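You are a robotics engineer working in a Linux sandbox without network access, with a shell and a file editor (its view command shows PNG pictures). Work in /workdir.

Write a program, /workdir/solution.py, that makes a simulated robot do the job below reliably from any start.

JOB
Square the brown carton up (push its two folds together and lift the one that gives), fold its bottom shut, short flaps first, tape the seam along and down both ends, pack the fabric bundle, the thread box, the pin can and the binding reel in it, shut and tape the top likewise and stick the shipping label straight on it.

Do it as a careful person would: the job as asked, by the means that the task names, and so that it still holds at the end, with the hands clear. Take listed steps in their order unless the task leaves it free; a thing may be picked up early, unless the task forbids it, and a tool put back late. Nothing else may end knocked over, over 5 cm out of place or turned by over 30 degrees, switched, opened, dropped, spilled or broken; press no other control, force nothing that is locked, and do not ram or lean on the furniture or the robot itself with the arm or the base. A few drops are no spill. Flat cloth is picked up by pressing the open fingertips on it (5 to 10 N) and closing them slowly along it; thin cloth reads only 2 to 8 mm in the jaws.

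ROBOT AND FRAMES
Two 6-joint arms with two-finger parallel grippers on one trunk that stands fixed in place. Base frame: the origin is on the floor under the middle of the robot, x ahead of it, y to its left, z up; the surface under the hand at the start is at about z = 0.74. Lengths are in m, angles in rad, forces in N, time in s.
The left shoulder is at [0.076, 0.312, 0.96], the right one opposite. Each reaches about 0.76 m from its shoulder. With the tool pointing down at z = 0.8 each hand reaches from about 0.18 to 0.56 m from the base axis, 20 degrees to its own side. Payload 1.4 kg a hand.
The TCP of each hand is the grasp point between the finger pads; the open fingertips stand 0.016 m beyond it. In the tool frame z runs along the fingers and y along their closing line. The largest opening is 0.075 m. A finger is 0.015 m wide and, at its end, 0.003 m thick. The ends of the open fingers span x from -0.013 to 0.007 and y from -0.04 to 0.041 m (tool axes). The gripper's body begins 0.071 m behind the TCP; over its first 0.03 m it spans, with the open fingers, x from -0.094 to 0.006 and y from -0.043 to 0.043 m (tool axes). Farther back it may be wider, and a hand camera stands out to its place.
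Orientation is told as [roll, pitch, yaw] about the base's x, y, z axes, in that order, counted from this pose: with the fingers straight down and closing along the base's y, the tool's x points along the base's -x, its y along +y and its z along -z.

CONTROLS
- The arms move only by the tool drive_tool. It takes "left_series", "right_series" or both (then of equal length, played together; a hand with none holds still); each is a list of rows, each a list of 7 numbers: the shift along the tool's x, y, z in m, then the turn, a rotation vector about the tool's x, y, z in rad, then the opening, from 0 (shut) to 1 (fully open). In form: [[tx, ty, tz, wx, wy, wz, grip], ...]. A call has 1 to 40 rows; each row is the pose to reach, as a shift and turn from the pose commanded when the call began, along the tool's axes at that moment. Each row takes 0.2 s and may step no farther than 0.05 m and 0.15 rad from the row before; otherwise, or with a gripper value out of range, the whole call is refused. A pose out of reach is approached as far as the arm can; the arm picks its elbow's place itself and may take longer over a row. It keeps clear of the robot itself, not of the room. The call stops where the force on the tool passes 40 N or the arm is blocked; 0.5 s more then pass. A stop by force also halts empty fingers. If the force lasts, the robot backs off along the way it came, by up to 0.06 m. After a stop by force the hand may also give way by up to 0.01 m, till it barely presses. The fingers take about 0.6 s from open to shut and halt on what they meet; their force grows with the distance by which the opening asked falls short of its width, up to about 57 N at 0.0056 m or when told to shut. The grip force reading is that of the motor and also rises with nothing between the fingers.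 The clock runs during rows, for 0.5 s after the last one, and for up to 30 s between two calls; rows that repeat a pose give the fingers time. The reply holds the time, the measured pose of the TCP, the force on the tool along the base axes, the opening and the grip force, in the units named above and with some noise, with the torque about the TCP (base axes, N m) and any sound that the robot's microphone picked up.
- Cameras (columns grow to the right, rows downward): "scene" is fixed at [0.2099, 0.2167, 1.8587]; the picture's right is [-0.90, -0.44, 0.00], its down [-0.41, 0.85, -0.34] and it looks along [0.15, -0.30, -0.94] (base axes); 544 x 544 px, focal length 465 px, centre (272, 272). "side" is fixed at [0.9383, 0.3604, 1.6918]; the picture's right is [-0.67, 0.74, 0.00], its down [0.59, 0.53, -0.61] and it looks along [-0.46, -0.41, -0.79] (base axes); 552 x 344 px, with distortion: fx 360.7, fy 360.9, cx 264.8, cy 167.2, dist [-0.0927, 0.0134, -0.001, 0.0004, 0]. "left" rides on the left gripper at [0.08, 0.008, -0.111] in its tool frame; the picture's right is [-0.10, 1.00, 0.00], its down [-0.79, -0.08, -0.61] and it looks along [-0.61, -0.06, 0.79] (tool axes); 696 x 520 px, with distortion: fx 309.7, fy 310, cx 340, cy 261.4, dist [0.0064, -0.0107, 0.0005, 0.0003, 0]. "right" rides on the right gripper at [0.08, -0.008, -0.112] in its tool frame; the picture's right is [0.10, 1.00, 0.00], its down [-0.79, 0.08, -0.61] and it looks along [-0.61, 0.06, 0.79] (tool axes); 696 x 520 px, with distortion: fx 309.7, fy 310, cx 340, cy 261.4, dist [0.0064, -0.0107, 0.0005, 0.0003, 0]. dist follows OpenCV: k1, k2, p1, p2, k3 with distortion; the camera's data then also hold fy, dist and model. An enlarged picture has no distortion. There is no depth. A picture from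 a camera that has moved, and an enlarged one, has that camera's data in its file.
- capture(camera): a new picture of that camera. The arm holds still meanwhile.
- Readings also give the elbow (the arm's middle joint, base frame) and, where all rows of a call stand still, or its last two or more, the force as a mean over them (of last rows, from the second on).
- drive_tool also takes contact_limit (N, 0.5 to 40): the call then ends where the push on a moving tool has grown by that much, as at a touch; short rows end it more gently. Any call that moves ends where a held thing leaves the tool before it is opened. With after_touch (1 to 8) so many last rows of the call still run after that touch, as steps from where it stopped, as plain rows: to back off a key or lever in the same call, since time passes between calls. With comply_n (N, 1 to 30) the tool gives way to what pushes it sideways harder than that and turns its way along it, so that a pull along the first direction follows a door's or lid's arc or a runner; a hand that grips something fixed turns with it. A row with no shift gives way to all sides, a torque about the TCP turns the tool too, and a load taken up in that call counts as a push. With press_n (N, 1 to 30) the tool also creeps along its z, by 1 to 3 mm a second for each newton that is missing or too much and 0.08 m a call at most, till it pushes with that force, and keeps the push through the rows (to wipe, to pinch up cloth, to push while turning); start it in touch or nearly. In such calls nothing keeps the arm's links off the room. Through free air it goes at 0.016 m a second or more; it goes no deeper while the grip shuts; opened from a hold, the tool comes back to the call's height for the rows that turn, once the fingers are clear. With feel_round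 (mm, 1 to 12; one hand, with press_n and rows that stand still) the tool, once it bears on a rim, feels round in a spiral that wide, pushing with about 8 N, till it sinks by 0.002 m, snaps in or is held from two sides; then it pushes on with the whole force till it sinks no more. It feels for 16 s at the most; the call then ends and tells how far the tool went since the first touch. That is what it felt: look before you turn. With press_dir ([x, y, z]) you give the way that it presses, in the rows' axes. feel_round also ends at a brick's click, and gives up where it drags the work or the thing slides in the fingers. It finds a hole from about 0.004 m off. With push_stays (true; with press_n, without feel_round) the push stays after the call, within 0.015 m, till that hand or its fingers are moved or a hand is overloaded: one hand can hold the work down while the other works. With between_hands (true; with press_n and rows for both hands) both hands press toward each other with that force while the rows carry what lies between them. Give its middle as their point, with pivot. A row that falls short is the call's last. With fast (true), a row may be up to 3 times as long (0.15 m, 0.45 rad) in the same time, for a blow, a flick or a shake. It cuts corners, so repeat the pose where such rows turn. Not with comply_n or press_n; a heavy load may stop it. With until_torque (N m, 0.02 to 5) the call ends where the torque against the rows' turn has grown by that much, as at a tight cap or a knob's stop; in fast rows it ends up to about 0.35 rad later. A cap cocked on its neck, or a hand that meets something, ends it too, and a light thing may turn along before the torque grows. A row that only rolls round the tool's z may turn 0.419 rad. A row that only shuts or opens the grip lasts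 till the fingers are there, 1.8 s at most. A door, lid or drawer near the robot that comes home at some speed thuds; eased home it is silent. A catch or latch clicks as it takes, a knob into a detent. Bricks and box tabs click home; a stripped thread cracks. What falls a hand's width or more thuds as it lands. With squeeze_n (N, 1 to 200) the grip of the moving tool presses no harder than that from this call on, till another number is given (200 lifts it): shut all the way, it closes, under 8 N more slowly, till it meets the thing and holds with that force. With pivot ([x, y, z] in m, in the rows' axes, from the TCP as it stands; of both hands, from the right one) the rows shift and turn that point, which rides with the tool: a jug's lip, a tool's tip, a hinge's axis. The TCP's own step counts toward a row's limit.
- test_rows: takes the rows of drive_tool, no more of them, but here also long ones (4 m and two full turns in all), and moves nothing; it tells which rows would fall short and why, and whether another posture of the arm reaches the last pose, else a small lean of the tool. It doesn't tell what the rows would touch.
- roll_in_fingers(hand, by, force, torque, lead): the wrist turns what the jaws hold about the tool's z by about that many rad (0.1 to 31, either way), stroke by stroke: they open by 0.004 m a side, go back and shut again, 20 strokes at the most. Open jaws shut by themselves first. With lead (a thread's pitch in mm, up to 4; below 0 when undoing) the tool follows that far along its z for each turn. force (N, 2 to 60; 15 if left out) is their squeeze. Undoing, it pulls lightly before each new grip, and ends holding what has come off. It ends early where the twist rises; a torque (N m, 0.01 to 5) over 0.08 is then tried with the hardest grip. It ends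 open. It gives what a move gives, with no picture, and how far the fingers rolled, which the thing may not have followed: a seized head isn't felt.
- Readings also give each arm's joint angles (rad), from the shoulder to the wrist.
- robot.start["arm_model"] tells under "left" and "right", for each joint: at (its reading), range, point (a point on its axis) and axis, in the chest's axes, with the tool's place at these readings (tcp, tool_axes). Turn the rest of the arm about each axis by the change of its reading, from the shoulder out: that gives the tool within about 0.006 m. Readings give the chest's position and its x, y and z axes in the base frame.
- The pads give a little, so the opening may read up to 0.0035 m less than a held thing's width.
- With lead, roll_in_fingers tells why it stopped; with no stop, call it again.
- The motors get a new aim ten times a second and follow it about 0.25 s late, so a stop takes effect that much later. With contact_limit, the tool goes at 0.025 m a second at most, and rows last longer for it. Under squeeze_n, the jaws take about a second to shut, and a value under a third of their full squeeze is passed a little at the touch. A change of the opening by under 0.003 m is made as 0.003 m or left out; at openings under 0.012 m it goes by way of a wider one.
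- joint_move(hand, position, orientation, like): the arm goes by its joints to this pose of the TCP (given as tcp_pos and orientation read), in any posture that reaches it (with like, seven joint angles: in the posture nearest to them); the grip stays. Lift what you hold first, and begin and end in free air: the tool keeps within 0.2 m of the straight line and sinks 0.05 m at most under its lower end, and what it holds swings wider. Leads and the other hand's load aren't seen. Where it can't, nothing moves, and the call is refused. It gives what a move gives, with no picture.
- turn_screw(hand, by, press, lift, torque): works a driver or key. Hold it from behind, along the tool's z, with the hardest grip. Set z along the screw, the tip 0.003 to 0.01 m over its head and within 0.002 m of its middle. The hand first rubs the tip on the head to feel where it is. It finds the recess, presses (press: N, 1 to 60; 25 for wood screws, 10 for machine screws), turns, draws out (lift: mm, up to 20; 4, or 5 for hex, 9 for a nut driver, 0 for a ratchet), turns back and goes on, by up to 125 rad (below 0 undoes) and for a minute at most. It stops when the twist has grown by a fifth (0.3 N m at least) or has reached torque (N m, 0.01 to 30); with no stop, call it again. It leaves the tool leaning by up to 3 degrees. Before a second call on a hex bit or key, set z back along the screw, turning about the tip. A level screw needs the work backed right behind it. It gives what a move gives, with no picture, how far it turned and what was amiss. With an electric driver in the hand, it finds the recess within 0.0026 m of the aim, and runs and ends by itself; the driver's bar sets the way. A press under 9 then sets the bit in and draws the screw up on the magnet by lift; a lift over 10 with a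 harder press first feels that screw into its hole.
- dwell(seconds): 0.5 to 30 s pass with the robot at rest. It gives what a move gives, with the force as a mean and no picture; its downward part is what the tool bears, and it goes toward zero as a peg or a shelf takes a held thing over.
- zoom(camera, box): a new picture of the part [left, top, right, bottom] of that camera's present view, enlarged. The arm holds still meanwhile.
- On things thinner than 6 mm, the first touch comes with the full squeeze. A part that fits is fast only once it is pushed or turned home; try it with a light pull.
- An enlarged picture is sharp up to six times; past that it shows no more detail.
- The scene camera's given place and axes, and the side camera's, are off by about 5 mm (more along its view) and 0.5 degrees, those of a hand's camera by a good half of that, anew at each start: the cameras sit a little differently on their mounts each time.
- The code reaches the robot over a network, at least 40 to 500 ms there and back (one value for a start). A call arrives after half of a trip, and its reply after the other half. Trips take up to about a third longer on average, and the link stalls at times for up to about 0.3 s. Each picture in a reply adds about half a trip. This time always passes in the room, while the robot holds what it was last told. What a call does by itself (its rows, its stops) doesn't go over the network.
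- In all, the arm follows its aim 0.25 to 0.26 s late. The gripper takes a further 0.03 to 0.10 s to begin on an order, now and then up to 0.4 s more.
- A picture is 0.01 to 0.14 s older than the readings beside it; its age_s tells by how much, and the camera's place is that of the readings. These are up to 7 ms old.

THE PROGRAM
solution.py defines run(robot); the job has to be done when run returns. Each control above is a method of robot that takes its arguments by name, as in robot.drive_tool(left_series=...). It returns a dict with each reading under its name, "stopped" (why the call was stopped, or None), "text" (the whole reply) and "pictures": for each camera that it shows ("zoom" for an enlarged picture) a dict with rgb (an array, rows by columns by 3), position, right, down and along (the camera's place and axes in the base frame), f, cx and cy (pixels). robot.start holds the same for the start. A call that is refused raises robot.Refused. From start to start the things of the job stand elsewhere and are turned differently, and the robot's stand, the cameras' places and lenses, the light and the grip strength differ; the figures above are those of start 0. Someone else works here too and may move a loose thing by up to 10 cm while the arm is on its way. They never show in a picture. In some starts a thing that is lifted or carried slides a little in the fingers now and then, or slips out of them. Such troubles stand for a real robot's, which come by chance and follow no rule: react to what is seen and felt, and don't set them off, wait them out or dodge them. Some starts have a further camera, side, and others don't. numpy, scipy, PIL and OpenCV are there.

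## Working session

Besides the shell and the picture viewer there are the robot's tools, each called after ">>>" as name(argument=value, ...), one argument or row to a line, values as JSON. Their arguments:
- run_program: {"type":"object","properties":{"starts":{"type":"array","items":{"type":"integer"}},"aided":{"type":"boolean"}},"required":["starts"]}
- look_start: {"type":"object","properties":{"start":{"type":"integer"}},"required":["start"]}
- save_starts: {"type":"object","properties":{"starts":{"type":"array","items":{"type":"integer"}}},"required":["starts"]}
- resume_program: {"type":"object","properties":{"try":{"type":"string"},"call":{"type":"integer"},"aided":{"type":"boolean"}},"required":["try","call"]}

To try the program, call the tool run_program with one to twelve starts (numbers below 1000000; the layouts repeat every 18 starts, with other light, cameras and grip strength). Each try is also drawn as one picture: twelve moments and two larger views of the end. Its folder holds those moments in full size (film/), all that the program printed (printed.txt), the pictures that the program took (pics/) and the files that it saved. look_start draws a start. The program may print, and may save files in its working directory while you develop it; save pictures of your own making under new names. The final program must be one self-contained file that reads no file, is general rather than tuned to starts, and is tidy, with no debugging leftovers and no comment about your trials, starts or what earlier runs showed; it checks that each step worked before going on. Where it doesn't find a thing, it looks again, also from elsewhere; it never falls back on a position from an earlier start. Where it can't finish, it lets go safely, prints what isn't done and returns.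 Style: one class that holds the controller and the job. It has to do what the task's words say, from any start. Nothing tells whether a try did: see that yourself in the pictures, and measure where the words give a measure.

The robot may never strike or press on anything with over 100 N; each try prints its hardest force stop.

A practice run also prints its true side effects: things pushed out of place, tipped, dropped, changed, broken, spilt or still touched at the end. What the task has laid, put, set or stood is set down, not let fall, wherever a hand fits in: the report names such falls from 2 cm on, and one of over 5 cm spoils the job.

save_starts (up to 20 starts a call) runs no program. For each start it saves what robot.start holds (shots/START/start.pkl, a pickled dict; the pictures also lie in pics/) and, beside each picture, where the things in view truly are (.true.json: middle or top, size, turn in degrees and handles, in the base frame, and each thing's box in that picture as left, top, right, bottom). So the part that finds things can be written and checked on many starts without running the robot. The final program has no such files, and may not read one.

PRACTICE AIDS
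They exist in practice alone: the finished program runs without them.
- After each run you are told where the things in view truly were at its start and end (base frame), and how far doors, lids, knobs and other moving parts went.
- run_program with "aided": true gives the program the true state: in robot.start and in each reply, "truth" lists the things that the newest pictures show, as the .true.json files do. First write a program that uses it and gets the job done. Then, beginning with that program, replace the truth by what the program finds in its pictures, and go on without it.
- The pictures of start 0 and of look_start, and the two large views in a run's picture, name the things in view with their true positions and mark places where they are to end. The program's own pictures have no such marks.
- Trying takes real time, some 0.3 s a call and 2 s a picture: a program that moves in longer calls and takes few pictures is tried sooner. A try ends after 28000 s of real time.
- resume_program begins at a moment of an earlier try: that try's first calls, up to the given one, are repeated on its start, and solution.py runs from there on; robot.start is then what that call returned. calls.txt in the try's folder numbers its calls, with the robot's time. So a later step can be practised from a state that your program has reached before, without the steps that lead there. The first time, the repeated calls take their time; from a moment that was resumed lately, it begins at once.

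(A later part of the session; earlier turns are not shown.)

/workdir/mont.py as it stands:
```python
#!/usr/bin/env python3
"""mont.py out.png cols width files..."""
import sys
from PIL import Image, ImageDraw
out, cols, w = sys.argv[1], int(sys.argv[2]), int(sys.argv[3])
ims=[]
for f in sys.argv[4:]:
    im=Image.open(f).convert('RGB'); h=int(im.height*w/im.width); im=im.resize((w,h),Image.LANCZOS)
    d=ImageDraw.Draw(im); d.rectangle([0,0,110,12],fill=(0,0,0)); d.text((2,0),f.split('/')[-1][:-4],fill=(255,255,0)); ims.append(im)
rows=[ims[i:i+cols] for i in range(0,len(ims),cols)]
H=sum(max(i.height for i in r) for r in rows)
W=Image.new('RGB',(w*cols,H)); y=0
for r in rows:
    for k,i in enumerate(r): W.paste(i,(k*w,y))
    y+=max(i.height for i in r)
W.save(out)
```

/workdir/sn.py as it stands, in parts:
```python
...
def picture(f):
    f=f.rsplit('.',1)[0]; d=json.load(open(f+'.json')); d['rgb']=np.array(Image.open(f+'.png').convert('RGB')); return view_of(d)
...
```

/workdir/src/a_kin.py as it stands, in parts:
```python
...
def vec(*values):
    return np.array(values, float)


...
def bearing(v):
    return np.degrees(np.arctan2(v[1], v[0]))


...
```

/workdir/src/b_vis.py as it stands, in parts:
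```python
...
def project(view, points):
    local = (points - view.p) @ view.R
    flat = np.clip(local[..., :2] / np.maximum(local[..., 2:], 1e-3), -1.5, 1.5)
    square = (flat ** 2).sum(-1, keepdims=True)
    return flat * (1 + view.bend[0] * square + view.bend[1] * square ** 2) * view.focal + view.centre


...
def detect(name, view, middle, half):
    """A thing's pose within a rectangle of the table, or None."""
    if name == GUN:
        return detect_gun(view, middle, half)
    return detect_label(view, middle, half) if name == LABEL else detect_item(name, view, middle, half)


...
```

```bash
cd /workdir && ls runs/094_start213/pics/*.png | tail -22 | xargs -n1 basename | tr '\n' ' '; echo; ls runs/094_start216/pics/*.png | tail -90 | xargs -n1 basename | tr '\n' ' '; echo; ls runs/094_start207/pics/*.png | tail -30 | xargs -n1 basename | tr '\n' ' '; ls runs/094_start216 runs/094_start216/film; grep -n "left it\|held thing\|heard" runs/094_start216/calls.txt | cut -c1-200 | tail
```

```text
332_left.png 336_zoom.png 337_zoom.png 338_zoom.png 339_zoom.png 340_zoom.png 341_zoom.png 344_left.png 348_zoom.png 349_zoom.png 350_zoom.png 351_zoom.png 352_zoom.png 353_zoom.png 355_left.png 359_zoom.png 360_zoom.png 361_zoom.png 362_zoom.png 363_zoom.png 364_zoom.png 366_left.png 
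178_zoom.png 180_zoom.png 181_zoom.png 199_zoom.png 200_zoom.png 201_zoom.png 202_zoom.png 203_zoom.png 216_zoom.png 217_zoom.png 218_zoom.png 219_zoom.png 220_zoom.png 226_zoom.png 227_zoom.png 228_zoom.png 229_zoom.png 230_zoom.png 231_zoom.png 233_right.png 241_right.png 269_zoom.png 270_zoom.png 271_zoom.png 272_zoom.png 273_zoom.png 274_zoom.png 275_zoom.png 277_zoom.png 278_zoom.png 279_zoom.png 281_right.png 283_right.png 285_right.png 287_right.png 289_right.png 291_right.png 293_right.png 297_left.png 299_left.png 301_left.png 303_left.png 305_left.png 307_left.png 309_zoom.png 310_zoom.png 311_zoom.png 312_zoom.png 313_zoom.png 314_zoom.png 316_zoom.png 317_zoom.png 318_zoom.png 319_zoom.png 321_right.png 323_right.png 325_right.png 327_right.png 329_right.png 331_right.png 333_right.png 337_left.png 339_left.png 341_left.png 343_left.png 345_left.png 347_left.png 349_zoom.png 350_zoom.png 351_zoom.png 352_zoom.png 353_zoom.png 354_zoom.png 355_zoom.png 356_zoom.png 357_zoom.png 358_zoom.png 361_right.png 363_right.png 365_right.png 367_right.png 369_right.png 371_right.png 373_right.png 376_left.png 378_left.png 381_left.png 383_left.png 385_left.png 387_left.png 
396_zoom.png 397_zoom.png 398_zoom.png 399_zoom.png 400_zoom.png 401_zoom.png 402_zoom.png 403_zoom.png 404_zoom.png 405_zoom.png 406_zoom.png 407_zoom.png 408_zoom.png 409_zoom.png 410_zoom.png 411_zoom.png 412_zoom.png 413_zoom.png 414_zoom.png 415_zoom.png 416_zoom.png 417_zoom.png 418_zoom.png 419_zoom.png 420_zoom.png 421_zoom.png 422_zoom.png 423_zoom.png 424_zoom.png 426_zoom.png runs/094_start216:
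calls.txt
film
film.png
pics
printed.txt
solution.py

runs/094_start216/film:
00_0s.png
01_29s.png
02_56s.png
03_90s.png
04_122s.png
05_160s.png
06_211s.png
07_264s.png
08_335s.png
09_463s.png
10_575s.png
11_695s.png
```

```bash
cd /workdir && python3 mont.py v/m.png 3 560 runs/094_start213/pics/364_zoom.png runs/094_start213/pics/366_left.png runs/094_start216/pics/241_right.png runs/094_start216/pics/269_zoom.png runs/094_start216/pics/270_zoom.png runs/094_start216/pics/281_right.png; sed -n 235,262p runs/094_start216/calls.txt | cut -c1-220
```

```text
235 515.0 s zoom
236 515.5 s zoom
237 516.0 s zoom
238 521.9 s drive_tool
239 522.3 s capture
240 525.2 s drive_tool
241 525.5 s capture
242 528.0 s drive_tool
243 528.3 s capture
244 531.6 s drive_tool
245 532.0 s capture
246 533.9 s drive_tool
247 534.2 s capture
248 536.8 s drive_tool
249 537.2 s capture
250 539.9 s drive_tool
251 540.2 s capture
252 546.3 s drive_tool
253 550.9 s drive_tool
254 551.2 s capture
255 553.7 s drive_tool
256 554.0 s capture
257 557.4 s drive_tool
258 557.6 s capture
259 559.8 s drive_tool
260 560.1 s capture
261 562.6 s drive_tool
262 563.0 s capture
```

View /workdir/v/m.png

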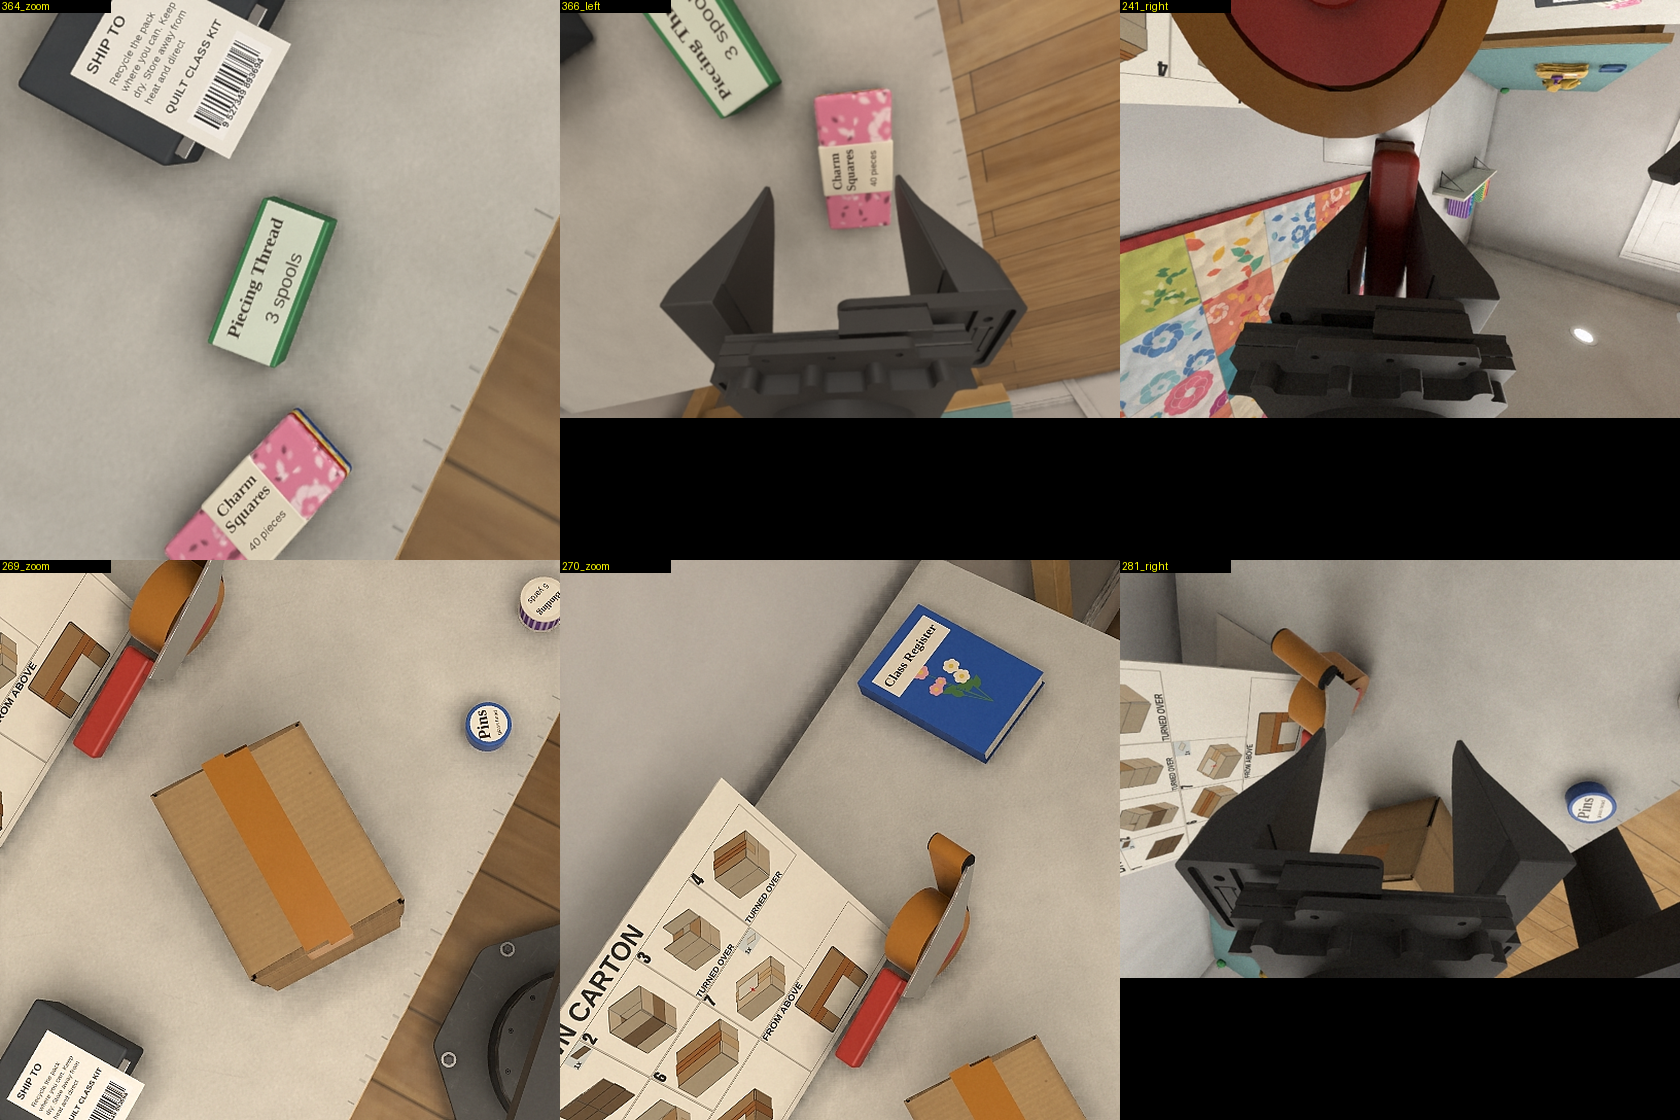

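```bash
cd /workdir && sed -n 1,215p src/b_vis.py
```

```text
# ---------------------------------------------------------------- pictures

# A picture, balanced so that the table is white, with its camera's pose (right, down, along) and lens.
View = namedtuple('View', 'p R focal centre bend image')
# A picture redrawn as seen from straight above: rows run along x and columns along y, 1 mm apart.
Plan = namedtuple('Plan', 'corner image')
WORKTOP = vec(.5, 0, 0), vec(.35, .75)  # the middle and the half size of what is looked at
FARTHEST = .72  # how far ahead a fingertip reaches

# A block is a middle and three half edges; these weights give its corners and points along its edges.
CORNERS = np.array([(1, *signs) for signs in itertools.product((-1, 1), repeat=3)])
EDGE_MARKS = [(np.insert(vec(1, *signs), axis, t), np.eye(4)[axis]) for axis, count in ((1, 18), (2, 8))
              for signs in itertools.product((-1, 1), repeat=2) for t in np.linspace(-.9, .9, count)]
EDGE_POINTS, EDGE_RUNS = np.array(EDGE_MARKS).swapaxes(0, 1)
OPEN_TIPS = np.array([(.007, -.039, .001), (.007, .039, .001)])
FAIR_FIT, GOOD_FIT = .42, .6


def table_colour(rgb):
    pixels = rgb[::4, ::4].reshape(-1, 3).astype(float)
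    grey = pixels[np.ptp(pixels, axis=1) < .22 * pixels.max(1)]
    if len(grey) < 50:
        return np.full(3, 180.)
    return np.median(grey[grey.sum(1) >= .7 * np.percentile(grey.sum(1), 90)], axis=0)


def view_of(picture):
    rgb = np.asarray(picture['rgb'])
    axes = Rotation.from_matrix(np.column_stack([picture[k] for k in ('right', 'down', 'along')])).as_matrix()
    return View(vec(*picture['position']), axes, vec(picture['f'], picture.get('fy', picture['f'])),
                vec(picture['cx'], picture['cy']) - .5, tuple(picture.get('dist', (0, 0)))[:2],
                (rgb / table_colour(rgb)).astype(np.float32))


def project(view, points):
    local = (points - view.p) @ view.R
    flat = np.clip(local[..., :2] / np.maximum(local[..., 2:], 1e-3), -1.5, 1.5)
    square = (flat ** 2).sum(-1, keepdims=True)
    return flat * (1 + view.bend[0] * square + view.bend[1] * square ** 2) * view.focal + view.centre


def ground(view, pixels, z):
    """Where the rays through these pixels meet the level z."""
    flat = (pixels - view.centre) / view.focal
    rays = np.concatenate([flat, np.ones_like(flat[..., :1])], -1) @ view.R.T
    return view.p + rays * (z - view.p[2]) / np.minimum(rays[..., 2:], -1e-3)


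def sample(image, pixels, order=1, outside=0):
    return map_coordinates(image, [pixels[..., 1], pixels[..., 0]], order=order, cval=outside)


def plan_of(view, middle, half, z):
    corner = middle[:2] - half
    x, y = np.meshgrid(*[c + np.arange(round(h * 2000)) / 1000 for c, h in zip(corner, half)], indexing='ij')
    pixels = project(view, np.stack([x, y, np.full_like(x, z)], -1)).astype(np.float32)
    return Plan(corner, cv2.remap(view.image, pixels, None, cv2.INTER_LINEAR))


def shares(image):
    """The shares of red, green and blue in each pixel, and its brightness."""
    smooth = cv2.GaussianBlur(image, (0, 0), .8)
    total = smooth.sum(2) + .05
    return (*np.moveaxis(smooth, 2, 0) / total, total / 3)


def brownness(image):
    r, g, b, _ = shares(image)
    return np.clip(np.minimum(r - g, g - b) / .07 - .15, 0, 1)


def bare(image):
    """Where an image has the table's colour."""
    r, g, b, light = shares(image)
    return (np.ptp([r, g, b], axis=0) < .05) & (light > .62)


def disc(diameter):
    return cv2.getStructuringElement(cv2.MORPH_ELLIPSE, (diameter, diameter))


def clear(image):
    """Where a plan's image shows bare table, with no print or edge."""
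    light = cv2.GaussianBlur(image.mean(2), (0, 0), 1)
    return bare(image) & (cv2.morphologyEx(light, cv2.MORPH_BLACKHAT, disc(9)) < .1)


def patches(plan, mask, bridge=3):
    """The pose, with x along the longer side, and the size of the rectangle round each patch."""
    mask = cv2.morphologyEx(mask.astype(np.uint8), cv2.MORPH_OPEN, np.ones((2, 2)))
    count, labels, stats, _ = cv2.connectedComponentsWithStats(cv2.dilate(mask, disc(bridge)))
    for i in range(1, count):
        if stats[i, cv2.CC_STAT_AREA] > 300:
            points = np.argwhere((labels == i) & (mask > 0)).astype(np.float32) - .5
            middle, size, angle = cv2.minAreaRect(points)
            pose = lying(*(plan.corner + vec(*middle) / 1000), angle + 90 * (size[1] > size[0]))
            yield pose, vec(max(size), min(size)) / 1000


def patch_like(plan, mask, size, bridge=3, slack=.022):
    """The pose of the patch that has about this size, or None."""
    misfits = [(abs(found - size[:2] - .003).max(), pose) for pose, found in patches(plan, mask, bridge)]
    misfit, pose = min(misfits, key=lambda pair: pair[0], default=(1, None))
    return pose if misfit < slack else None


def bright_disc(plan, radius):
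    """The pose of a printed disc that is brighter than what lies all round it, or None."""
    light = cv2.GaussianBlur(plan.image[..., 1], (0, 0), 1)
    score = np.zeros_like(light)
    for angle in range(0, 360, 10):
        inner, outer = (np.roll(light, (-round(r * cos(angle)), -round(r * sin(angle))), (0, 1))
                        for r in (radius * 1000 - 2.5, radius * 1000 + 2.5))
        score += np.clip((inner - outer) / .06, -1, 1) / 36
    score *= cv2.erode(light, disc(25)) < .85 * cv2.dilate(light, disc(25))
    score *= cv2.blur(plan.image.min(2), (31, 31)) > .75
    border = round(radius * 1000)
    score = cv2.GaussianBlur(score, (0, 0), 1)[border:-border, border:-border]
    best = np.unravel_index(score.argmax(), score.shape)
    return lying(*(plan.corner + (vec(*best) + border) / 1000), 0) if score[best] > .7 else None


def detect_item(name, view, middle, half):
    size = ITEMS[name]
    if name == 'binding reel':
        return bright_disc(plan_of(view, middle, half, TABLE + size[2]), size[0] / 2)
    plan = plan_of(view, middle, half, TABLE + size[2] * (1 if name == 'fabric bundle' else .55))
    r, g, b, light = shares(plan.image)
    if name == 'fabric bundle':
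        return patch_like(plan, (b - g > .025) & (r - g > .08) & (r > b) & (light > .55), size, 51)
    if name == 'thread box':
        return patch_like(plan, g - np.maximum(r, b) > .025, size, 45)
    return patch_like(plan, (b - g > .06) & (g > r), size, 15, .014)


def drum_side(size, R, sight):
    """How the curved side of a drum, with its axis along y of R, shows in a plan from this line of sight."""
    ring = np.array([R @ vec(cos(angle), 0, sin(angle)) for angle in range(0, 360, 15)]) * size[0] / 2
    near = R[:, 1] * np.copysign(size[2] / 2, -R[:, 1] @ sight)
    image = np.zeros((161, 161), np.float32)
    for points, value in ((np.vstack([ring + near, ring - near]), 1), (ring * .9 + near, 0)):
        cells = (points - sight * points[:, 2:] / sight[2])[:, 1::-1] * 1000 + 80.5
        cv2.fillConvexPoly(image, cv2.convexHull(np.int32(cells)), value)
    return image


def detect_fallen(name, view, middle, half):
    """The blue can or the purple reel where it has rolled on to its rim, with y along its axis, or None."""
    def coloured(middle, half):
        plan = plan_of(view, middle, half, TABLE + ITEMS[name][0] / 2)
        r, g, b, _ = shares(plan.image)
        mask = np.float32((b - g > .06) & (b > r) & ((g > r) == (name == 'pin can')))
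        return plan, cv2.morphologyEx(mask, cv2.MORPH_CLOSE, disc(9))

    found = [(.55, None)]
    for patch, (length, _) in patches(*coloured(middle, half)):
        plan, mask = coloured(patch.p, vec(.08, .08))
        in_full_view = plan.image[40:120, 40:120].any(2).mean() > .88
        if not (in_full_view and .04 < length < .15 and patch.p[0] < FARTHEST):
            continue
        for yaw, tilt in [(0, 90)] + [(yaw, 0) for yaw in range(0, 180, 6)]:
            side = drum_side(ITEMS[name], turn(Z, yaw) @ turn(X, tilt), patch.p + Z * ITEMS[name][0] / 2 - view.p)
            _, shared, _, cell = cv2.minMaxLoc(cv2.filter2D(mask, -1, side, borderType=cv2.BORDER_CONSTANT))
            pose = None if tilt else lying(*(plan.corner + vec(*cell[::-1]) / 1000), yaw)
            found.append((shared / (side.sum() + mask.sum() - shared), pose))
    return max(found, key=lambda pair: pair[0])[1]


def detect_gun(view, middle, half):
    def red_part(z, size):
        plan = plan_of(view, middle, half, TABLE + z)
        r, g, b, _ = shares(plan.image)
        return patch_like(plan, (r - np.maximum(g, b) > .2) & (abs(g - b) < .08), size, slack=.018)

    hub, handle = red_part(.055, vec(.073, .073)), red_part(GUN_MIDDLE, vec(.13, .03))
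    if hub is None or handle is None:
        return None
    along = handle.R[:, 0] * np.sign((hub.p - handle.p) @ handle.R[:, 0])
    origin = handle.p + along * ((hub.p - handle.p) @ along - GUN_ROLL[0])
    gun = lying(*origin[:2], bearing(along))
    return gun if norm((on(inverse(gun), hub).p - GUN_ROLL)[:2]) < .012 else None


def detect_label(view, middle, half):
    """The label, bright with the dark feeder on three sides; x points away from its free end."""
    plan = plan_of(view, middle, half, TABLE + LABEL_HEIGHT)
    light = plan.image.mean(2)[::3, ::3]
    dark = ((light < .6) & (light > .02)).astype(np.float32)
    grid = np.dstack([*np.mgrid[-30:31, -30:31] * .003, np.zeros((61, 61))])
    found = []
    for yaw in range(-90, 91, 6):
        x, y, _ = np.moveaxis(grid @ turn(Z, yaw), 2, 0)
        paper = (abs(x) < .057) & (abs(y) < .038)
        feeder = (x > -.025) & (x < .075) & (abs(y) < .056) & ~paper
        score = cv2.filter2D(dark, -1, feeder / feeder.sum() - paper / paper.sum())
        found.append((score.max(), *np.unravel_index(score.argmax(), score.shape), yaw))
    score, *cell, yaw = max(found)
    if score < .55:
        return None
    label = fit_label(view, lying(*(plan.corner + vec(*cell) * .003), yaw, TABLE + LABEL_HEIGHT))
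    return label and shifted(label, -Z * LABEL_HEIGHT)


def detect(name, view, middle, half):
    """A thing's pose within a rectangle of the table, or None."""
    if name == GUN:
        return detect_gun(view, middle, half)
    return detect_label(view, middle, half) if name == LABEL else detect_item(name, view, middle, half)


def silhouette(view, blocks, shrink=1):
    mask = np.zeros([n // shrink for n in view.image.shape[:2]], np.uint8)
    for corners in (project(view, CORNERS @ blocks) + .5) / shrink - .5:
```

```bash
cd /workdir && grep -n "^def \|^[A-Z_, ]* = " src/c_way.py src/a_kin.py | cut -c1-170 | sed 's/^src\///' ; sed -n 200,232p runs/094_start216/calls.txt | tr '\n' ';'
```

```text
c_way.py:5:HANDLER = {'fabric bundle': 'left', 'thread box': 'left', LABEL: 'left',
c_way.py:8:SLOTS = {'fabric bundle': (.04, .039, 16), 'thread box': (-.024, .041, 0),
c_way.py:10:CREASE_YAW, SEAM_YAW, LABEL_YAW = -7, 51, 20
c_way.py:11:HOVER = .05
c_way.py:12:ON_END, ON_TOP = HALF_LENGTH + CARD + ROLLER_RADIUS, CARD + ROLLER_RADIUS
c_way.py:15:def parked(hand):
c_way.py:19:def backed(way, distance, **changes):
c_way.py:23:def above(hand, way, height):
c_way.py:27:def pitched(way, axis, degrees):
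c_way.py:29:    R = turn(axis, degrees) @ way.R
c_way.py:33:def poke(flat, y, z, lean=12, force=ZERO):
c_way.py:35:    R = pointing(vec(0, -sin(lean), -cos(lean)), -Y)
c_way.py:39:def stop(flat, y, lean=0, force=ZERO):
c_way.py:44:def opened(flat, fold, angle, push):
c_way.py:53:def pinch(carton, wall, angle, along, out, lean, camera=1):
c_way.py:55:    R = pointing(vec(0, sin(lean), -cos(lean)), Y * camera)
c_way.py:60:def raising(hand, carton, goal, lean, along):
c_way.py:72:def squaring_pinch(hand, carton):
c_way.py:78:def long_pinch(carton, wall, angle, down=0):
c_way.py:84:def flap_push(carton, wall, along, R, angle, push=0, gap=0):
c_way.py:90:def short_push(hand, carton, angle, *push_and_gap):
c_way.py:92:    R = pointing(vec(.25 * cos(lean), -SIDE[hand] * sin(lean), -cos(lean)), -X)
c_way.py:96:def long_push(hand, carton, angle, *push_and_gap):
c_way.py:102:def short_hold(carton, z, down=0):
c_way.py:107:def seam_hold(carton, z, down=0):
c_way.py:112:def brace(carton, z, down=0):
c_way.py:117:def pad(hand, point, force=ZERO):
c_way.py:120:    R = pointing(out * sin(38) - Z * cos(38), np.cross(Z, out) * SIDE[hand])
c_way.py:124:def squeeze(hand, frame, x, z, pitch, push, gap=0):
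c_way.py:127:    R = pointing(inward * cos(52) + slant * sin(52), -slant) @ turn(Z, 90 * SIDE[hand])
c_way.py:131:def item_grasp(name, yaw, lean):
c_way.py:133:    R = turn(Z, yaw) @ DOWN @ turn(Y, lean)
c_way.py:137:def lowering(carton, name, grasp):
c_way.py:145:def gun_grasp(lean, for_taping=False):
c_way.py:147:    R = pointing(vec(sin(lean), 0, -cos(lean)), X if for_taping else -X)
c_way.py:151:def item_grasps(name, *leans):
c_way.py:155:def working_grasps(name):
c_way.py:160:def moving_grasps(name):
c_way.py:165:def rolling(carton, grasp, y, z, tilt, force=ZERO):
c_way.py:168:    R = np.column_stack([along, across, -X])
c_way.py:173:def label_pinch(label, back=0, up=0):
c_way.py:178:def laying(spot, grasp, slope, height=0):
c_way.py:184:def stamp(spot, x, z, down=0):
c_way.py:189:def stamps(spot, *places):
a_kin.py:19:X, Y, Z = np.eye(3)
a_kin.py:20:ZERO = np.zeros(3)
a_kin.py:21:DOWN = np.diag([-1., 1., -1.])
a_kin.py:22:TABLE = 0.74
a_kin.py:29:def vec(*values):
a_kin.py:33:def norm(v):
a_kin.py:37:def unit(v):
a_kin.py:41:def sin(degrees):
a_kin.py:45:def cos(degrees):
a_kin.py:49:def bearing(v):
a_kin.py:53:def rotation(vector):
a_kin.py:57:def rotation_vector(R):
a_kin.py:61:def turn(axis, degrees):
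a_kin.py:65:def pointing(z, x):
a_kin.py:72:def lying(x, y, yaw, z=TABLE):
a_kin.py:77:def on(frame, local):
a_kin.py:83:def place(frame, point):
a_kin.py:87:def inverse(pose):
a_kin.py:91:def shifted(pose, by, **changes):
a_kin.py:95:def nudged(pose, error):
a_kin.py:100:def between(a, b, share):
a_kin.py:104:def carried(frame, balls):
a_kin.py:111:SIDE = {'left': 1., 'right': -1.}
a_kin.py:112:OTHER = {'left': 'right', 'right': 'left'}
a_kin.py:113:UPPER_ARM, FOREARM, FOREARM_BEND = 0.264, np.hypot(.245, .06), np.arctan2(.06, .245)
a_kin.py:114:WRIST_LINK, WRIST_TO_TIP, TIP_TO_TCP = 0.074, vec(.044, 0, .1823), vec(0, 0, -.016)
a_kin.py:115:FLANGE = np.array([[0, 0, 1.], [0, 1, 0], [-1, 0, 0]])
a_kin.py:116:LOWEST = vec(-2.58, -1.535, FOREARM_BEND + .1, -1.535, .035, -2.059)
a_kin.py:117:HIGHEST = vec(3., 2.059, 3.054, 1.535, 3.106, 2.059)
a_kin.py:118:STIFFNESS = vec(80, 80, 80, 10, 10, 10)
a_kin.py:119:FRICTION_LAG = vec(.004, .011, .010, .007, .007, .007)
a_kin.py:120:JAWS = 0.075
a_kin.py:122:TRUNK = np.array([(.095, y, .855, .07) for y in np.linspace(-.37, .37, 17)] + [(-.04, 0, 2, .06)])
a_kin.py:125:def base(hand):
a_kin.py:129:def outward(hand, p):
a_kin.py:134:def chain(hand, q):
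a_kin.py:144:    R = link @ rotation(Z * side * (q[4] - np.pi / 2)) @ rotation(X * -side * q[5]) @ FLANGE
a_kin.py:150:def forward(hand, q):
a_kin.py:154:def truly(hand, q, error):
a_kin.py:160:def solve(hand, pose):
a_kin.py:165:    R = rotation(Z * -yaw) @ pose.R
a_kin.py:178:def margin(hand, *poses):
a_kin.py:185:def eased(hand, way):
a_kin.py:196:FINGER_BALLS = np.array([(0, -.004, .004), (-.004, -.02, .007), (-.008, -.036, .011), (-.028, -.036, .008),
a_kin.py:198:PALM_BALLS = np.array([(x, y, -.091, .014) for x in (-.005, -.031, -.057, -.083) for y in (-.032, 0, .032)]
a_kin.py:203:def hand_balls(pose, grip):
a_kin.py:210:def arm_balls(hand, q, grip):
a_kin.py:220:def ball_gap(a, b):
a_kin.py:224:def level_gap(a, b):
a_kin.py:228:def post_gap(balls, posts):
a_kin.py:242:HALF_LENGTH, HALF_WIDTH, HALF_HEIGHT, FLAP, CARD = .1015, .078, .0435, .0784, .0035
a_kin.py:243:NEAR, LEFT, FAR, RIGHT = range(4)
a_kin.py:244:END = {'left': LEFT, 'right': RIGHT}
a_kin.py:245:OPEN, SHUT = (0, 0, 0, 0), (90, 90, 90, 90)
a_kin.py:246:ON_ITS_SIDE = np.column_stack([Z, Y, -X])
a_kin.py:248:GUN, LABEL = 'tape gun', 'shipping label'
a_kin.py:249:ITEMS = {'fabric bundle': vec(.104, .053, .033), 'thread box': vec(.09, .046, .03),
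a_kin.py:251:DRUMS = ('pin can', 'binding reel')
a_kin.py:252:LABEL_THIRD, LABEL_WIDTH, LABEL_HEIGHT, LABEL_DROOP = .038, .076, .075, (0, 20, 25)
a_kin.py:254:GUN_MIDDLE, GUN_WEIGHT, HANDLE_WIDTH = .029, 3.9, .022
a_kin.py:255:GUN_ROLL, GUN_ROLLER, ROLLER_RADIUS = vec(.06, .029, GUN_MIDDLE), vec(.167, -.03, GUN_MIDDLE), .012
a_kin.py:256:GUN_HUB, HUB_RADIUS = vec(.06, .0267, .051), .036
a_kin.py:259:POSTS = {name: np.array([(x * (length - width) * .55, 0, height, width * (.5 if length == width else .58))
a_kin.py:266:BALLS = {name: POSTS[name] * vec(1, 1, .5, 1) for name in ITEMS}
a_kin.py:273:def standing(x, y, yaw, skew=90, up=OPEN, down=OPEN):
a_kin.py:279:def on_its_side(x, y, yaw, skew, down=OPEN):
a_kin.py:285:def heading(carton):
a_kin.py:290:def changed(carton, dx, dy, yaw, skew=0):
a_kin.py:296:def upright(carton):
a_kin.py:300:def shears(carton):
a_kin.py:305:def sheared(carton, *changes):
a_kin.py:309:def rim(carton):
a_kin.py:314:def blocks_on(frame, blocks):
a_kin.py:321:def hinge(carton, wall):
a_kin.py:329:def panels(carton):
a_kin.py:344:def label_blocks(droop):
a_kin.py:351:def carton_posts(carton):
200 415.0 s drive_tool;201 421.6 s drive_tool;202 427.1 s drive_tool;203 427.4 s capture;204 432.1 s drive_tool;205 434.7 s drive_tool;206 437.3 s drive_tool;207 443.0 s drive_tool;208 447.8 s drive_tool;209 449.9 s drive_tool;210 454.2 s drive_tool;211 463.0 s drive_tool;212 465.6 s drive_tool;213 468.2 s drive_tool;214 470.8 s drive_tool;215 473.5 s drive_tool;216 476.9 s drive_tool;217 481.0 s drive_tool;218 482.8 s drive_tool;219 488.5 s drive_tool;220 492.8 s drive_tool;221 498.4 s drive_tool;222 501.4 s drive_tool;223 502.6 s drive_tool;224 504.2 s drive_tool;225 508.8 s drive_tool;226 509.8 s joint_move;227 510.9 s joint_move;228 511.2 s zoom;229 511.9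 s zoom;230 512.3 s zoom;231 512.8 s zoom;232 513.2 s zoom;
```

```bash
cd /workdir && export OMP_NUM_THREADS=1 && grep -n "def likeness" -A24 src/b_vis.py && cat sn.py && sed -n 117,172p src/c_way.py && sed -n 178,194p src/a_kin.py && sed -n 253,271p src/a_kin.py && python3 - <<'E'
from sn import *
d='runs/094_start213/pics/'
v=picture(d+'364_zoom.png'); print(v.image.shape, v.centre)
p=detect('fabric bundle',v,vec(.47,.417,.74),vec(.2,.2)); print(p.p, bearing(p.R[:,0]))
print(project(v,vec(.47,.417,.77)))
E
```

```text
351:def likeness(known, seen, usable):
352-    """The best correlation of a plan's image with a larger one, and the shift that gives it."""
353-    known, seen = (cv2.GaussianBlur(image, (0, 0), 1.5) for image in (known, seen))
354-    size, spare = len(known), len(seen) - len(known)
355-    scores = [(0, 0, 0)]
356-    for i, j in itertools.product(range(0, spare + 1, 2), repeat=2):
357-        mask = usable[i:i + size, j:j + size]
358-        if mask.mean() > .2:
359-            a, b = known[mask], seen[i:i + size, j:j + size][mask]
360-            a, b = (a - a.mean(0)).ravel(), (b - b.mean(0)).ravel()
361-            scores.append((a @ b / (norm(a) * max(norm(b), .7 * norm(a)) + 1e-6), i, j))
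362-    score, i, j = max(scores)
363-    return score * (0 < i < spare and 0 < j < spare), vec(i - spare / 2, j - spare / 2, 0) / 1000
364-
365-
366-def hub_offset(view):
367-    """How far the dark ring round the gun's hub lies off its place, in a view given in the gun's frame."""
368-    def errors(offset):
369-        return norm(ground(view, pixels, GUN_HUB[2] + offset[2]) - GUN_HUB - offset) - HUB_RADIUS
370-
371-    light, offset = cv2.GaussianBlur(view.image[..., 0], (0, 0), 1), ZERO
372-    dark = cv2.morphologyEx(np.log(light + .02), cv2.MORPH_BLACKHAT, disc(15))
373-    spokes = np.array([turn(Z, angle) @ X for angle in range(96, 265, 3)])[:, None]
374-    for reach in (.018, .01, .004):
375-        radii = HUB_RADIUS + np.linspace(-reach, reach, 150)[:, None]
import b; exec(b.source()+open('src/dev.py').read())
def snapshot(run,n):
    r,st=run.split('_'); s=pickle.load(open(f'runs/{int(r):03d}_start{st}/snaps.pkl','rb'))[n][1]
    P=Packer.__new__(Packer); _,t,d=pickle.loads(zlib.decompress(base64.b64decode(s))); P.__dict__.update(fancy(d)); return P,t
import json, glob
from PIL import Image
def picture(f):
    f=f.rsplit('.',1)[0]; d=json.load(open(f+'.json')); d['rgb']=np.array(Image.open(f+'.png').convert('RGB')); return view_of(d)
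def blockgap(balls,blk):
    ax=np.array([unit(v) for v in blk[1:]]); h=norm(blk[1:]); d=abs((balls[:,:3]-blk[0])@ax.T)-h
    return (norm(np.maximum(d,0))-balls[:,3])
def pad(hand, point, force=ZERO):
    """The back of a fingertip on a level face, where it has the best hold."""
    out = outward(hand, point)
    R = pointing(out * sin(38) - Z * cos(38), np.cross(Z, out) * SIDE[hand])
    return Way(point + Z * .002, R, 0, force)


def squeeze(hand, frame, x, z, pitch, push, gap=0):
    """The back of a fingertip on an end wall."""
    inward, slant = -Y * SIDE[hand], turn(Y, pitch) @ X
    R = pointing(inward * cos(52) + slant * sin(52), -slant) @ turn(Z, 90 * SIDE[hand])
    return on(frame, Way(vec(x, 0, z) - inward * (.108 + gap), R, 0, (inward + Z * .1) * push))


def item_grasp(name, yaw, lean):
    """The jaws round an item's upper part."""
    R = turn(Z, yaw) @ DOWN @ turn(Y, lean)
    return Way(Z * (ITEMS[name][2] - .016) - (R @ TIP_TO_TCP) * vec(.5, .5, 0), R, 1)


def lowering(carton, name, grasp):
    """Waypoints that take an item from over the open flaps down to its slot."""
    hand, (x, y, lean) = HANDLER[name], SLOTS[name]
    way = on(lying(0, y, 90 * SIDE[hand] - bearing(grasp.R[:, 0]), 4 * CARD - HALF_HEIGHT), grasp)
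    return [above(hand, on(carton, Way(way.p + X * x * share, turn(Y, -lean) @ way.R)), height)
            for share, height in ((0, .18), (0, .12), (.5, .08), (1, .045), (1, .002))]


def gun_grasp(lean, for_taping=False):
    """The jaws round the gun's handle; for taping, the camera lies over the roll."""
    R = pointing(vec(sin(lean), 0, -cos(lean)), X if for_taping else -X)
    return Way(vec(-.022 if for_taping else -.04, 0, GUN_MIDDLE) - R @ TIP_TO_TCP, R, .8)


def item_grasps(name, *leans):
    return [item_grasp(name, yaw, lean) for lean in leans for yaw in range(0, 360, 30 if name in DRUMS else 180)]


def working_grasps(name):
    """The grasps with which the gun can tape, or the hand with an item fits into the carton."""
    return [gun_grasp(15, True)] if name == GUN else item_grasps(name, 11)


def moving_grasps(name):
    """The grasps with which a thing can be moved about the table."""
    return [gun_grasp(lean) for lean in (15, 25, 35, 0)] if name == GUN else item_grasps(name, 12, -12, -28)


def rolling(carton, grasp, y, z, tilt, force=ZERO):
    """The gun's roller at a point over the seam, with the handle tilted ahead by so much."""
    along, across = vec(0, -sin(tilt), -cos(tilt)), vec(0, -cos(tilt), sin(tilt))
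    R = np.column_stack([along, across, -X])
    way = on(Pose(vec(0, y, z) - R @ GUN_ROLLER, R), grasp)
    return on(rim(carton), Way(way.p, way.R, None, force, grasp.R.T @ (GUN_ROLLER - grasp.p)))


def margin(hand, *poses):
    """How far (rad) the joints stay from their limits in these poses; a straight elbow needs more."""
    q = np.array([solve(hand, pose) for pose in poses])
    bend = (q - LOWEST)[:, 2].min()
    return min((q - LOWEST).min(), (HIGHEST - q).min(), .3 * bend if bend > 0 else -1)


def eased(hand, way):
    """The waypoint with the tool leant outward, and rolled, as far as the arm's reach asks for."""
    for lean in range(0, 60, 2):
        leant = way._replace(R=turn(np.cross(outward(hand, way.p), Z), lean) @ way.R)
        roll = solve(hand, leant)[5]
        leant = leant._replace(R=leant.R @ rotation(Z * SIDE[hand] * (roll - np.clip(roll, -1.95, 1.95))))
        if margin(hand, leant) > .06:
            return leant
    return way

# The gun's frame lies on the table under the handle's front end, with x toward the roller.
GUN_MIDDLE, GUN_WEIGHT, HANDLE_WIDTH = .029, 3.9, .022
GUN_ROLL, GUN_ROLLER, ROLLER_RADIUS = vec(.06, .029, GUN_MIDDLE), vec(.167, -.03, GUN_MIDDLE), .012
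GUN_HUB, HUB_RADIUS = vec(.06, .0267, .051), .036

# Upright cylinders that cover each thing; the label's cover its feeder.
POSTS = {name: np.array([(x * (length - width) * .55, 0, height, width * (.5 if length == width else .58))
                         for x in (-1, 0, 1)]) for name, (length, width, height) in ITEMS.items()}
POSTS[GUN] = np.array([(x, 0, .045, .014) for x in np.linspace(-.117, 0, 7)]
                      + [(.06, .029, .058, .054), (.125, -.005, .055, .022), (.16, -.022, .058, .02)])
POSTS[LABEL] = np.array([(x, y, LABEL_HEIGHT, .02) for x in np.linspace(-.04, .07, 5)
                         for y in np.linspace(-.044, .044, 4)])
# Balls that cover each thing while it is carried.
BALLS = {name: POSTS[name] * vec(1, 1, .5, 1) for name in ITEMS}
BALLS[GUN] = np.array([(x, 0, GUN_MIDDLE, .018) for x in np.linspace(-.113, 0, 6)]
                      + [(*(GUN_ROLL + turn(Z, angle) @ X * .028), .033) for angle in range(0, 360, 60)]
                      + [(.13, -.005, GUN_MIDDLE, .027), (.16, -.022, GUN_MIDDLE, .028)])
BALLS[LABEL] = np.array([(x, y, z, .01) for x, z in ((-.04, 0), (0, -.005), (.05, -.02)) for y in (-.03, .03)])

(544, 544, 3) [ 640.4 -381.3]
[0.473 0.423 0.74 ] 60.255115509033196
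[255.454 487.825]
```

```bash
cd /workdir && cat dr.py && cat src/dev.py | head -120
```

```text
#!/usr/bin/env python3
"""dr.py 'stages' starts...: kinematic dry run with perfect sensing; prints reach/clearance warnings. -v prints the log"""
import sys, pickle, os, numpy as np, b, traceback
V = '-v' in sys.argv; args = [a for a in sys.argv[1:] if a != '-v']
def one(n):
    g = {}; exec(b.source() + open('src/dev.py').read(), g); globals().update({k: v for k, v in g.items() if k[0] != '_' and k not in ('b', 'sys')})
    out = {}
    def where(): return '/'.join([f.name for f in traceback.extract_stack() if f.filename == '<string>' and f.name not in ('g', 'play', 'drive', 'move', 'go', 'both', 'call', 'run', '<module>', '<genexpr>', '<lambda>', 'logged', 'attempt', 'work', 'job')][-2:])
    def warn(kind, v): k = (where(), kind); out[k] = min(out.get(k, 9), v)
    class Rb:
        Refused = OSError
        def __init__(s): s.start = pickle.load(open(f'shots/{n}/start.pkl', 'rb'))
        def drive_tool(s, **k):
            for h in SIDE:
                if h + '_series' in k:
                    a = np.array(k[h + '_series']); d = np.diff(np.vstack([np.zeros(7), a]), axis=0)
                    if norm(d[:, :3]).max() > .05: warn('LONG ROW', 0)
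                    T[0] += len(a) * .2 / (1 + ('left_series' in k and 'right_series' in k))
            T[0] += .7
            return {'stopped': None, 'text': '', **{h + '_joint angles': np.insert(solve(h, P.way[h]), 2, 0) for h in SIDE}, **{h + '_opening': .03 for h in SIDE}}
        def __getattr__(s, name): return lambda **k: {'stopped': None, 'pictures': {**s.start['pictures'], 'zoom': s.start['pictures']['scene']}}
    T = [0]; P = Packer(Rb()); P.overview = lambda: P.whole
    def search(name):
        import json, glob
        t = {x['name']: x for f in glob.glob(f'shots/{n}/**/*.true.json', recursive=True) for x in json.load(open(f))["things"]}
        t = t.get('red tape gun' if name == GUN else name) or (print(n, 'unknown', name) or {'centre': [.5, -.7], 'yaw': 0})
        P.things[name] = on(lying(*t['centre'][:2], t['yaw']), lying(-.03 * (name == GUN), -.018 * (name == GUN), 0, 0))
    P.search = search
    cache = f'/tmp/map{n}.pkl'
    if os.path.exists(cache): P.park(); P.__dict__.update(fancy(pickle.load(open(cache, 'rb'))))
    else: g['require'] = lambda *a: 0; P.map_table(); pickle.dump(plain({k: getattr(P, k) for k in ('things', 'carton', 'edge', 'room')}), open(cache, 'wb'))
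    pts = vec(.15, -.75) + np.dstack(np.indices((700, 1500))) / 1000; dep = P.over_table(pts)
    P.room = Plan(vec(.15, -.75), cv2.distanceTransform(((dep > 0) & (dep < .43) & (abs(pts[..., 1]) < .55)).astype(np.uint8), cv2.DIST_L2, 3) / 1000); P.survey = P.keep_room = lambda *a: 0; P.fallen = lambda n: False
    def req(c, m):
        if not c and any(w in m for w in ('reach', 'free way', 'no room', 'cannot be')): warn(m, 0)
    g['require'] = req
    def fc(*gs, **k):
        P.park(); P.carton = min(gs, key=lambda c: abs(c.skew - P.carton.skew)); return P.carton
    P.find_carton = fc; P.find = lambda name: P.things[name]; P.look_closely = P.gauge_gun = lambda *a: True
    g['snap'] = lambda *a: 0; P.on_its_bottom = lambda: upright(fc(P.carton)); g['fit_label'] = lambda v, guess, *a, **k: guess; g['taped_share'] = lambda *a: 1; P.last_seen['carton'] = None
    mv = P.move
    def move(*st, **k):
        for s in st:
            a = dict(P.way); mv(s, **k)
            for h in s:
                qa = solve(h, P.way[h]); qa = qa + P.deflection(h, qa, P.way[h].force, P.way[h].at); m = min(margin(h, P.way[h]), (qa - LOWEST).min(), (HIGHEST - qa).min())
                if m < .04: warn('margin ' + h + ' j%d' % (1 + np.minimum(solve(h, P.way[h]) - LOWEST, HIGHEST - solve(h, P.way[h])).argmin()), m)
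            for t in (.33, .67, 1):
                B = {h: P.balls(h, solve(h, a[h]) * (1 - t) + solve(h, P.way[h]) * t, P.way[h].grip) for h in SIDE}
                if (d := ball_gap(*B.values())) < .022: warn('arms', d)
                for h in s:
                    if (d := post_gap(B[h], P.posts('carton', *P.things))) < .01: warn('trunk ' + h, d)
                    if (d := post_gap(B[h], TRUNK[-1:])) < .03: warn('mast ' + h, d)
                    if LABEL in P.things and 'take_label' not in where() and (d := post_gap(B[h], carried(P.things[LABEL], POSTS[LABEL]))) < .012: warn('feeder ' + h, d)
    P.move = move
    if os.path.exists('dr_patch.py'): exec(open('dr_patch.py').read(), g, {'P': P})
    try:
        for name in args[0].split(';'): exec('self.' + name + '()' * (name[-1] != ')') if name[0] != '!' else name[1:], g, {'self': P})
    except Exception as e: out[('EXC', repr(e) + str([f.name for f in traceback.extract_tb(e.__traceback__)][-3:]))] = 0
    return '\n'.join([l for l in LOG if V or 'SPOT' in l or 'ZONE' in l] * ('-q' not in os.environ.get('Q', '')) + [f'{n}: {T[0]:.0f}s ' + '; '.join(f'{k[0]} {k[1]} {v:.3f}' for k, v in out.items())])
if __name__ == '__main__':
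    from multiprocessing import Pool
    with Pool(2, maxtasksperchild=1) as p:
        for r in p.imap(one, [int(a) for a in args[1:]] or range(18)): print(r)


# ================= dev harness
import pickle, base64, zlib, traceback, time, sys
np.set_printoptions(precision=3, suppress=True, linewidth=200)
LOG = []; TRUTH = {}; N = [0]
def log(*a): LOG.append(' '.join(str(x) for x in a))
def mm(v): return '[' + ' '.join(str(int(round(x * 1000))) for x in v) + ']'
def true_carton():
    t = TRUTH; k = 'brown carton'
    if not all(n in t for n in (k, k + ' back wall')): return ''
    f, b = (vec(*t[k + n]['centre']) for n in ('', ' back wall'))
    flaps = ' '.join(w[0] + e[0] + f"{t[n]['now']:.0f}" for e in ('bottom', 'top') for w in ('left', 'right', 'front', 'back') if (n := f'{k} {w} {e} flap') in t and abs(t[n]['now']) > 2.5)
    return f"C{mm((f + b) / 2)} y{(t[k]['yaw'] + 180) % 180 - 90:.0f} t{t[k]['tilt']} s{180 - t[k + ' back wall']['now']:.0f} {flaps}"
def wrap(name, after):
    f = getattr(Packer, name, None)
    def g(self, *a, **k):
        t = time.process_time(); r = f(self, *a, **k); after(self, r, time.process_time() - t, *a, **k); return r
    if f: setattr(Packer, name, g)
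def after_call(self, r, dt, control, **k):
    N[0] += 1; TRUTH.update({t['name']: t for t in r.get('truth', [])})
    if control in ('drive_tool', 'joint_move', 'dwell'):
        fr = [f.name for f in traceback.extract_stack() if f.name not in ('g', 'after_call', 'play', 'drive', 'move', 'go', 'both', '<genexpr>', '<lambda>')][-1]
        s = ''
        for h in SIDE:
            if h + '_series' in k or k.get('hand') == h:
                p = self.pose(h); w = self.way[h]
                s += f" {h[0]}{mm(p.p + p.R @ w.at)} e{mm(p.p + p.R @ w.at - w.p - w.R @ w.at)} r{np.degrees(norm(rotation_vector(p.R @ w.R.T))):.0f} o{self.opening(h) * 1000:.1f}"
        notes = [l[:110] for l in r.get('text', '').splitlines() if any(w in l for w in ('out of reach', 'leant', 'heard', 'left the'))]
        log(N[0], fr, s, true_carton(), *notes, r.get('stopped') or '')
wrap('call', after_call)
wrap('find_carton', lambda self, c, dt, *a, **k: log(N[0], f'  SEEN C{mm(c.p)} y{heading(c):.1f} s{c.skew:.1f} up{c.up} fit {FIT[0]:.2f} true', true_carton(), f'{dt:.0f}s'))
def after_note(self, r, dt, name, *a, **k):
    t = TRUTH.get('red tape gun' if name == GUN else name)
    p = r and (on(r, lying(.030, .018, 0, 0)).p if name == GUN else r.p)
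    log(N[0], '  SEEN', name, r and f'{mm(p[:2])} y{bearing(r.R[:, 0]):.0f}', t and f"true {mm(t['centre'])} y{t['yaw']} t{t['tilt']}")
wrap('note', after_note)
wrap('calibrate', lambda self, r, dt: log('  CAL', *[f'{np.degrees(o[:6]).round(1)}{mm(o[6:])}' for o in self.arm_error.values()], self.scene_error, f'{dt:.0f}s'))
wrap('sighting', lambda self, r, dt, *a: LOG.__setitem__(-1, LOG[-1] + f' |{r and len(r[0])}'))
wrap('best_spot', lambda self, r, dt, name, *a: log('  SPOT', name, mm(r.p[:2]), f'{bearing(r.R[:, 0]):.0f} {dt:.0f}s'))
wrap('plan_zone', lambda self, r, dt: log('  ZONE flat', mm(self.flat_spot.p[:2]), 'bench', mm(self.bench.p[:2]), 'edge', np.round(self.edge, 3)))
wrap('roll', lambda self, r, dt, *a: LOG.__setitem__(-1, LOG[-1] + f' ROLLER {mm(r)}'))
def after_room(self, r, dt):
    from PIL import Image
    Image.fromarray((np.minimum(self.room.image, .03) / .03 * 150 + 100 * (self.room.image > 0)).astype(np.uint8)[::-2, ::-2]).save('room.png')
wrap('map_room', after_room)
def look(self, cam, p, half):
    v = view_of(self.robot.capture(camera=cam)['pictures'][cam]); N[0] += 1; c = project(v, np.array(p)); r = half * v.focal[0] / norm(v.p - p); h, w = v.image.shape[:2]
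    self.call('zoom', camera=cam, box=[int(max(c[0] - r * w / h, 0)), int(max(c[1] - r, 0)), int(min(c[0] + r * w / h, w)), int(min(c[1] + r, h))])
FIT = [0]; _fit = fit_carton; _like = likeness
def fit_carton(*a):
    r = _fit(*a); FIT[0] = r[1]; return r
def likeness(*a):
    r = _like(*a); log(N[0], f'  like {r[0]:.2f} {mm(r[1])}'); return r
_hub = hub_offset; _tape = taped_share
def taped_share(*a):
    r = _tape(*a); log(N[0], f'  taped {r:.2f}'); return r
def hub_offset(v):
    r = _hub(v); log(N[0], '  hub', r if r is None else (r * 1000).round(1)); return r
_fl = fit_label
def fit_label(v, g, *a, **k):
    r = _fl(v, g, *a, **k); t = TRUTH.get(LABEL)
    if traceback.extract_stack()[-2].name != 'detect_label': log(N[0], '  labelfit', r and (mm(r.p), mm(on(inverse(g), r).p), round(float(bearing(on(inverse(g), r).R[:, 0])), 1)), t and f"true {mm(t['centre'])} y{t['yaw']} z{mm(t['foot_top_z'])}")
    return r
def plain(v):
    if isinstance(v, tuple) and hasattr(v, '_fields'):
        return ('@' + type(v).__name__, [plain(x) for x in (v._replace(image=v.image.shape) if isinstance(v, View) else v)])
    if isinstance(v, dict): return {k: plain(x) for k, x in v.items() if k != 'pictures'}
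    if isinstance(v, (list, tuple)): return type(v)(plain(x) for x in v)
    if isinstance(v, np.ndarray): return ('@a', v.shape, (np.minimum(v, .1) * 1000).astype(np.uint8).tobytes()) if v.size > 50000 else ('@l', v.tolist())
    return v.item() if isinstance(v, np.generic) else v
def fancy(v):
    if isinstance(v, tuple) and v and isinstance(v[0], str) and v[0][0] == '@':
        if v[0] == '@l': return np.array(v[1])
        if v[0] == '@a': return np.frombuffer(v[2], np.uint8).reshape(v[1]) / 1000
        r = globals()[v[0][1:]](*[fancy(x) for x in v[1]])
        return r._replace(image=np.zeros(r.image, np.float32)) if v[0] == '@View' else r
    if isinstance(v, dict): return {k: fancy(x) for k, x in v.items()}
    return type(v)(fancy(x) for x in v) if isinstance(v, (list, tuple)) else v
SNAPS = {}
def snap(self, name):
    SNAPS[N[0]] = (name, base64.b64encode(zlib.compress(pickle.dumps((N[0], TRUTH, plain({k: v for k, v in self.__dict__.items() if k != 'robot'}))), 9)))
    log(f'== {name} @{N[0]}')
_att = Packer.attempt
def attempt(self, step, *a):
    def logged(*a):
        snap(self, step.__name__ + ''.join(f'({x!r})' for x in a))
        try: return step(*a)
        except Exception as e: log('FAILED', repr(e)); print(step.__name__, N[0], str(e)[:70]); raise
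    if SKIP[0]:
        if SKIP[0][0] == step.__name__ and (len(SKIP[0]) == 1 or a == SKIP[0][1:]): SKIP[1] -= 1
        if SKIP[1]: return
        SKIP[0] = None
    if step.__name__ == STOP[0]: raise StopIteration
    return _att(self, logged, *a)
Packer.attempt = attempt; SKIP = [None, 1]; STOP = [None]
def job(self, first=None, nth=1, stop=None):
    SKIP[:] = (first,) if isinstance(first, str) else first, nth; STOP[0] = stop
    try: self.work()
    except StopIteration: pass
def run(robot):
    if SNAP:
        self = Packer.__new__(Packer); N[0], t, d = pickle.loads(zlib.decompress(base64.b64decode(SNAP))); TRUTH.update(t)
        self.__dict__.update(fancy(d)); self.robot = robot; self.call('capture', camera='scene')
    else: self = Packer(robot)
    try:
        for name in STAGES:
            snap(self, name); exec('self.' + name + '()' * (name[-1] != ')') if not name.startswith('!') else name[1:], globals(), {'self': self})
        snap(self, 'end')
    except Exception as e:
        log('FAILED', repr(e), '' if isinstance(e, RuntimeError) else traceback.format_exc()); print(LOG[-1][:100]); snap(self, 'failed')
    open('log.txt', 'w').write('\n'.join(LOG) + '\n'); pickle.dump(SNAPS, open('snaps.pkl', 'wb'))
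```

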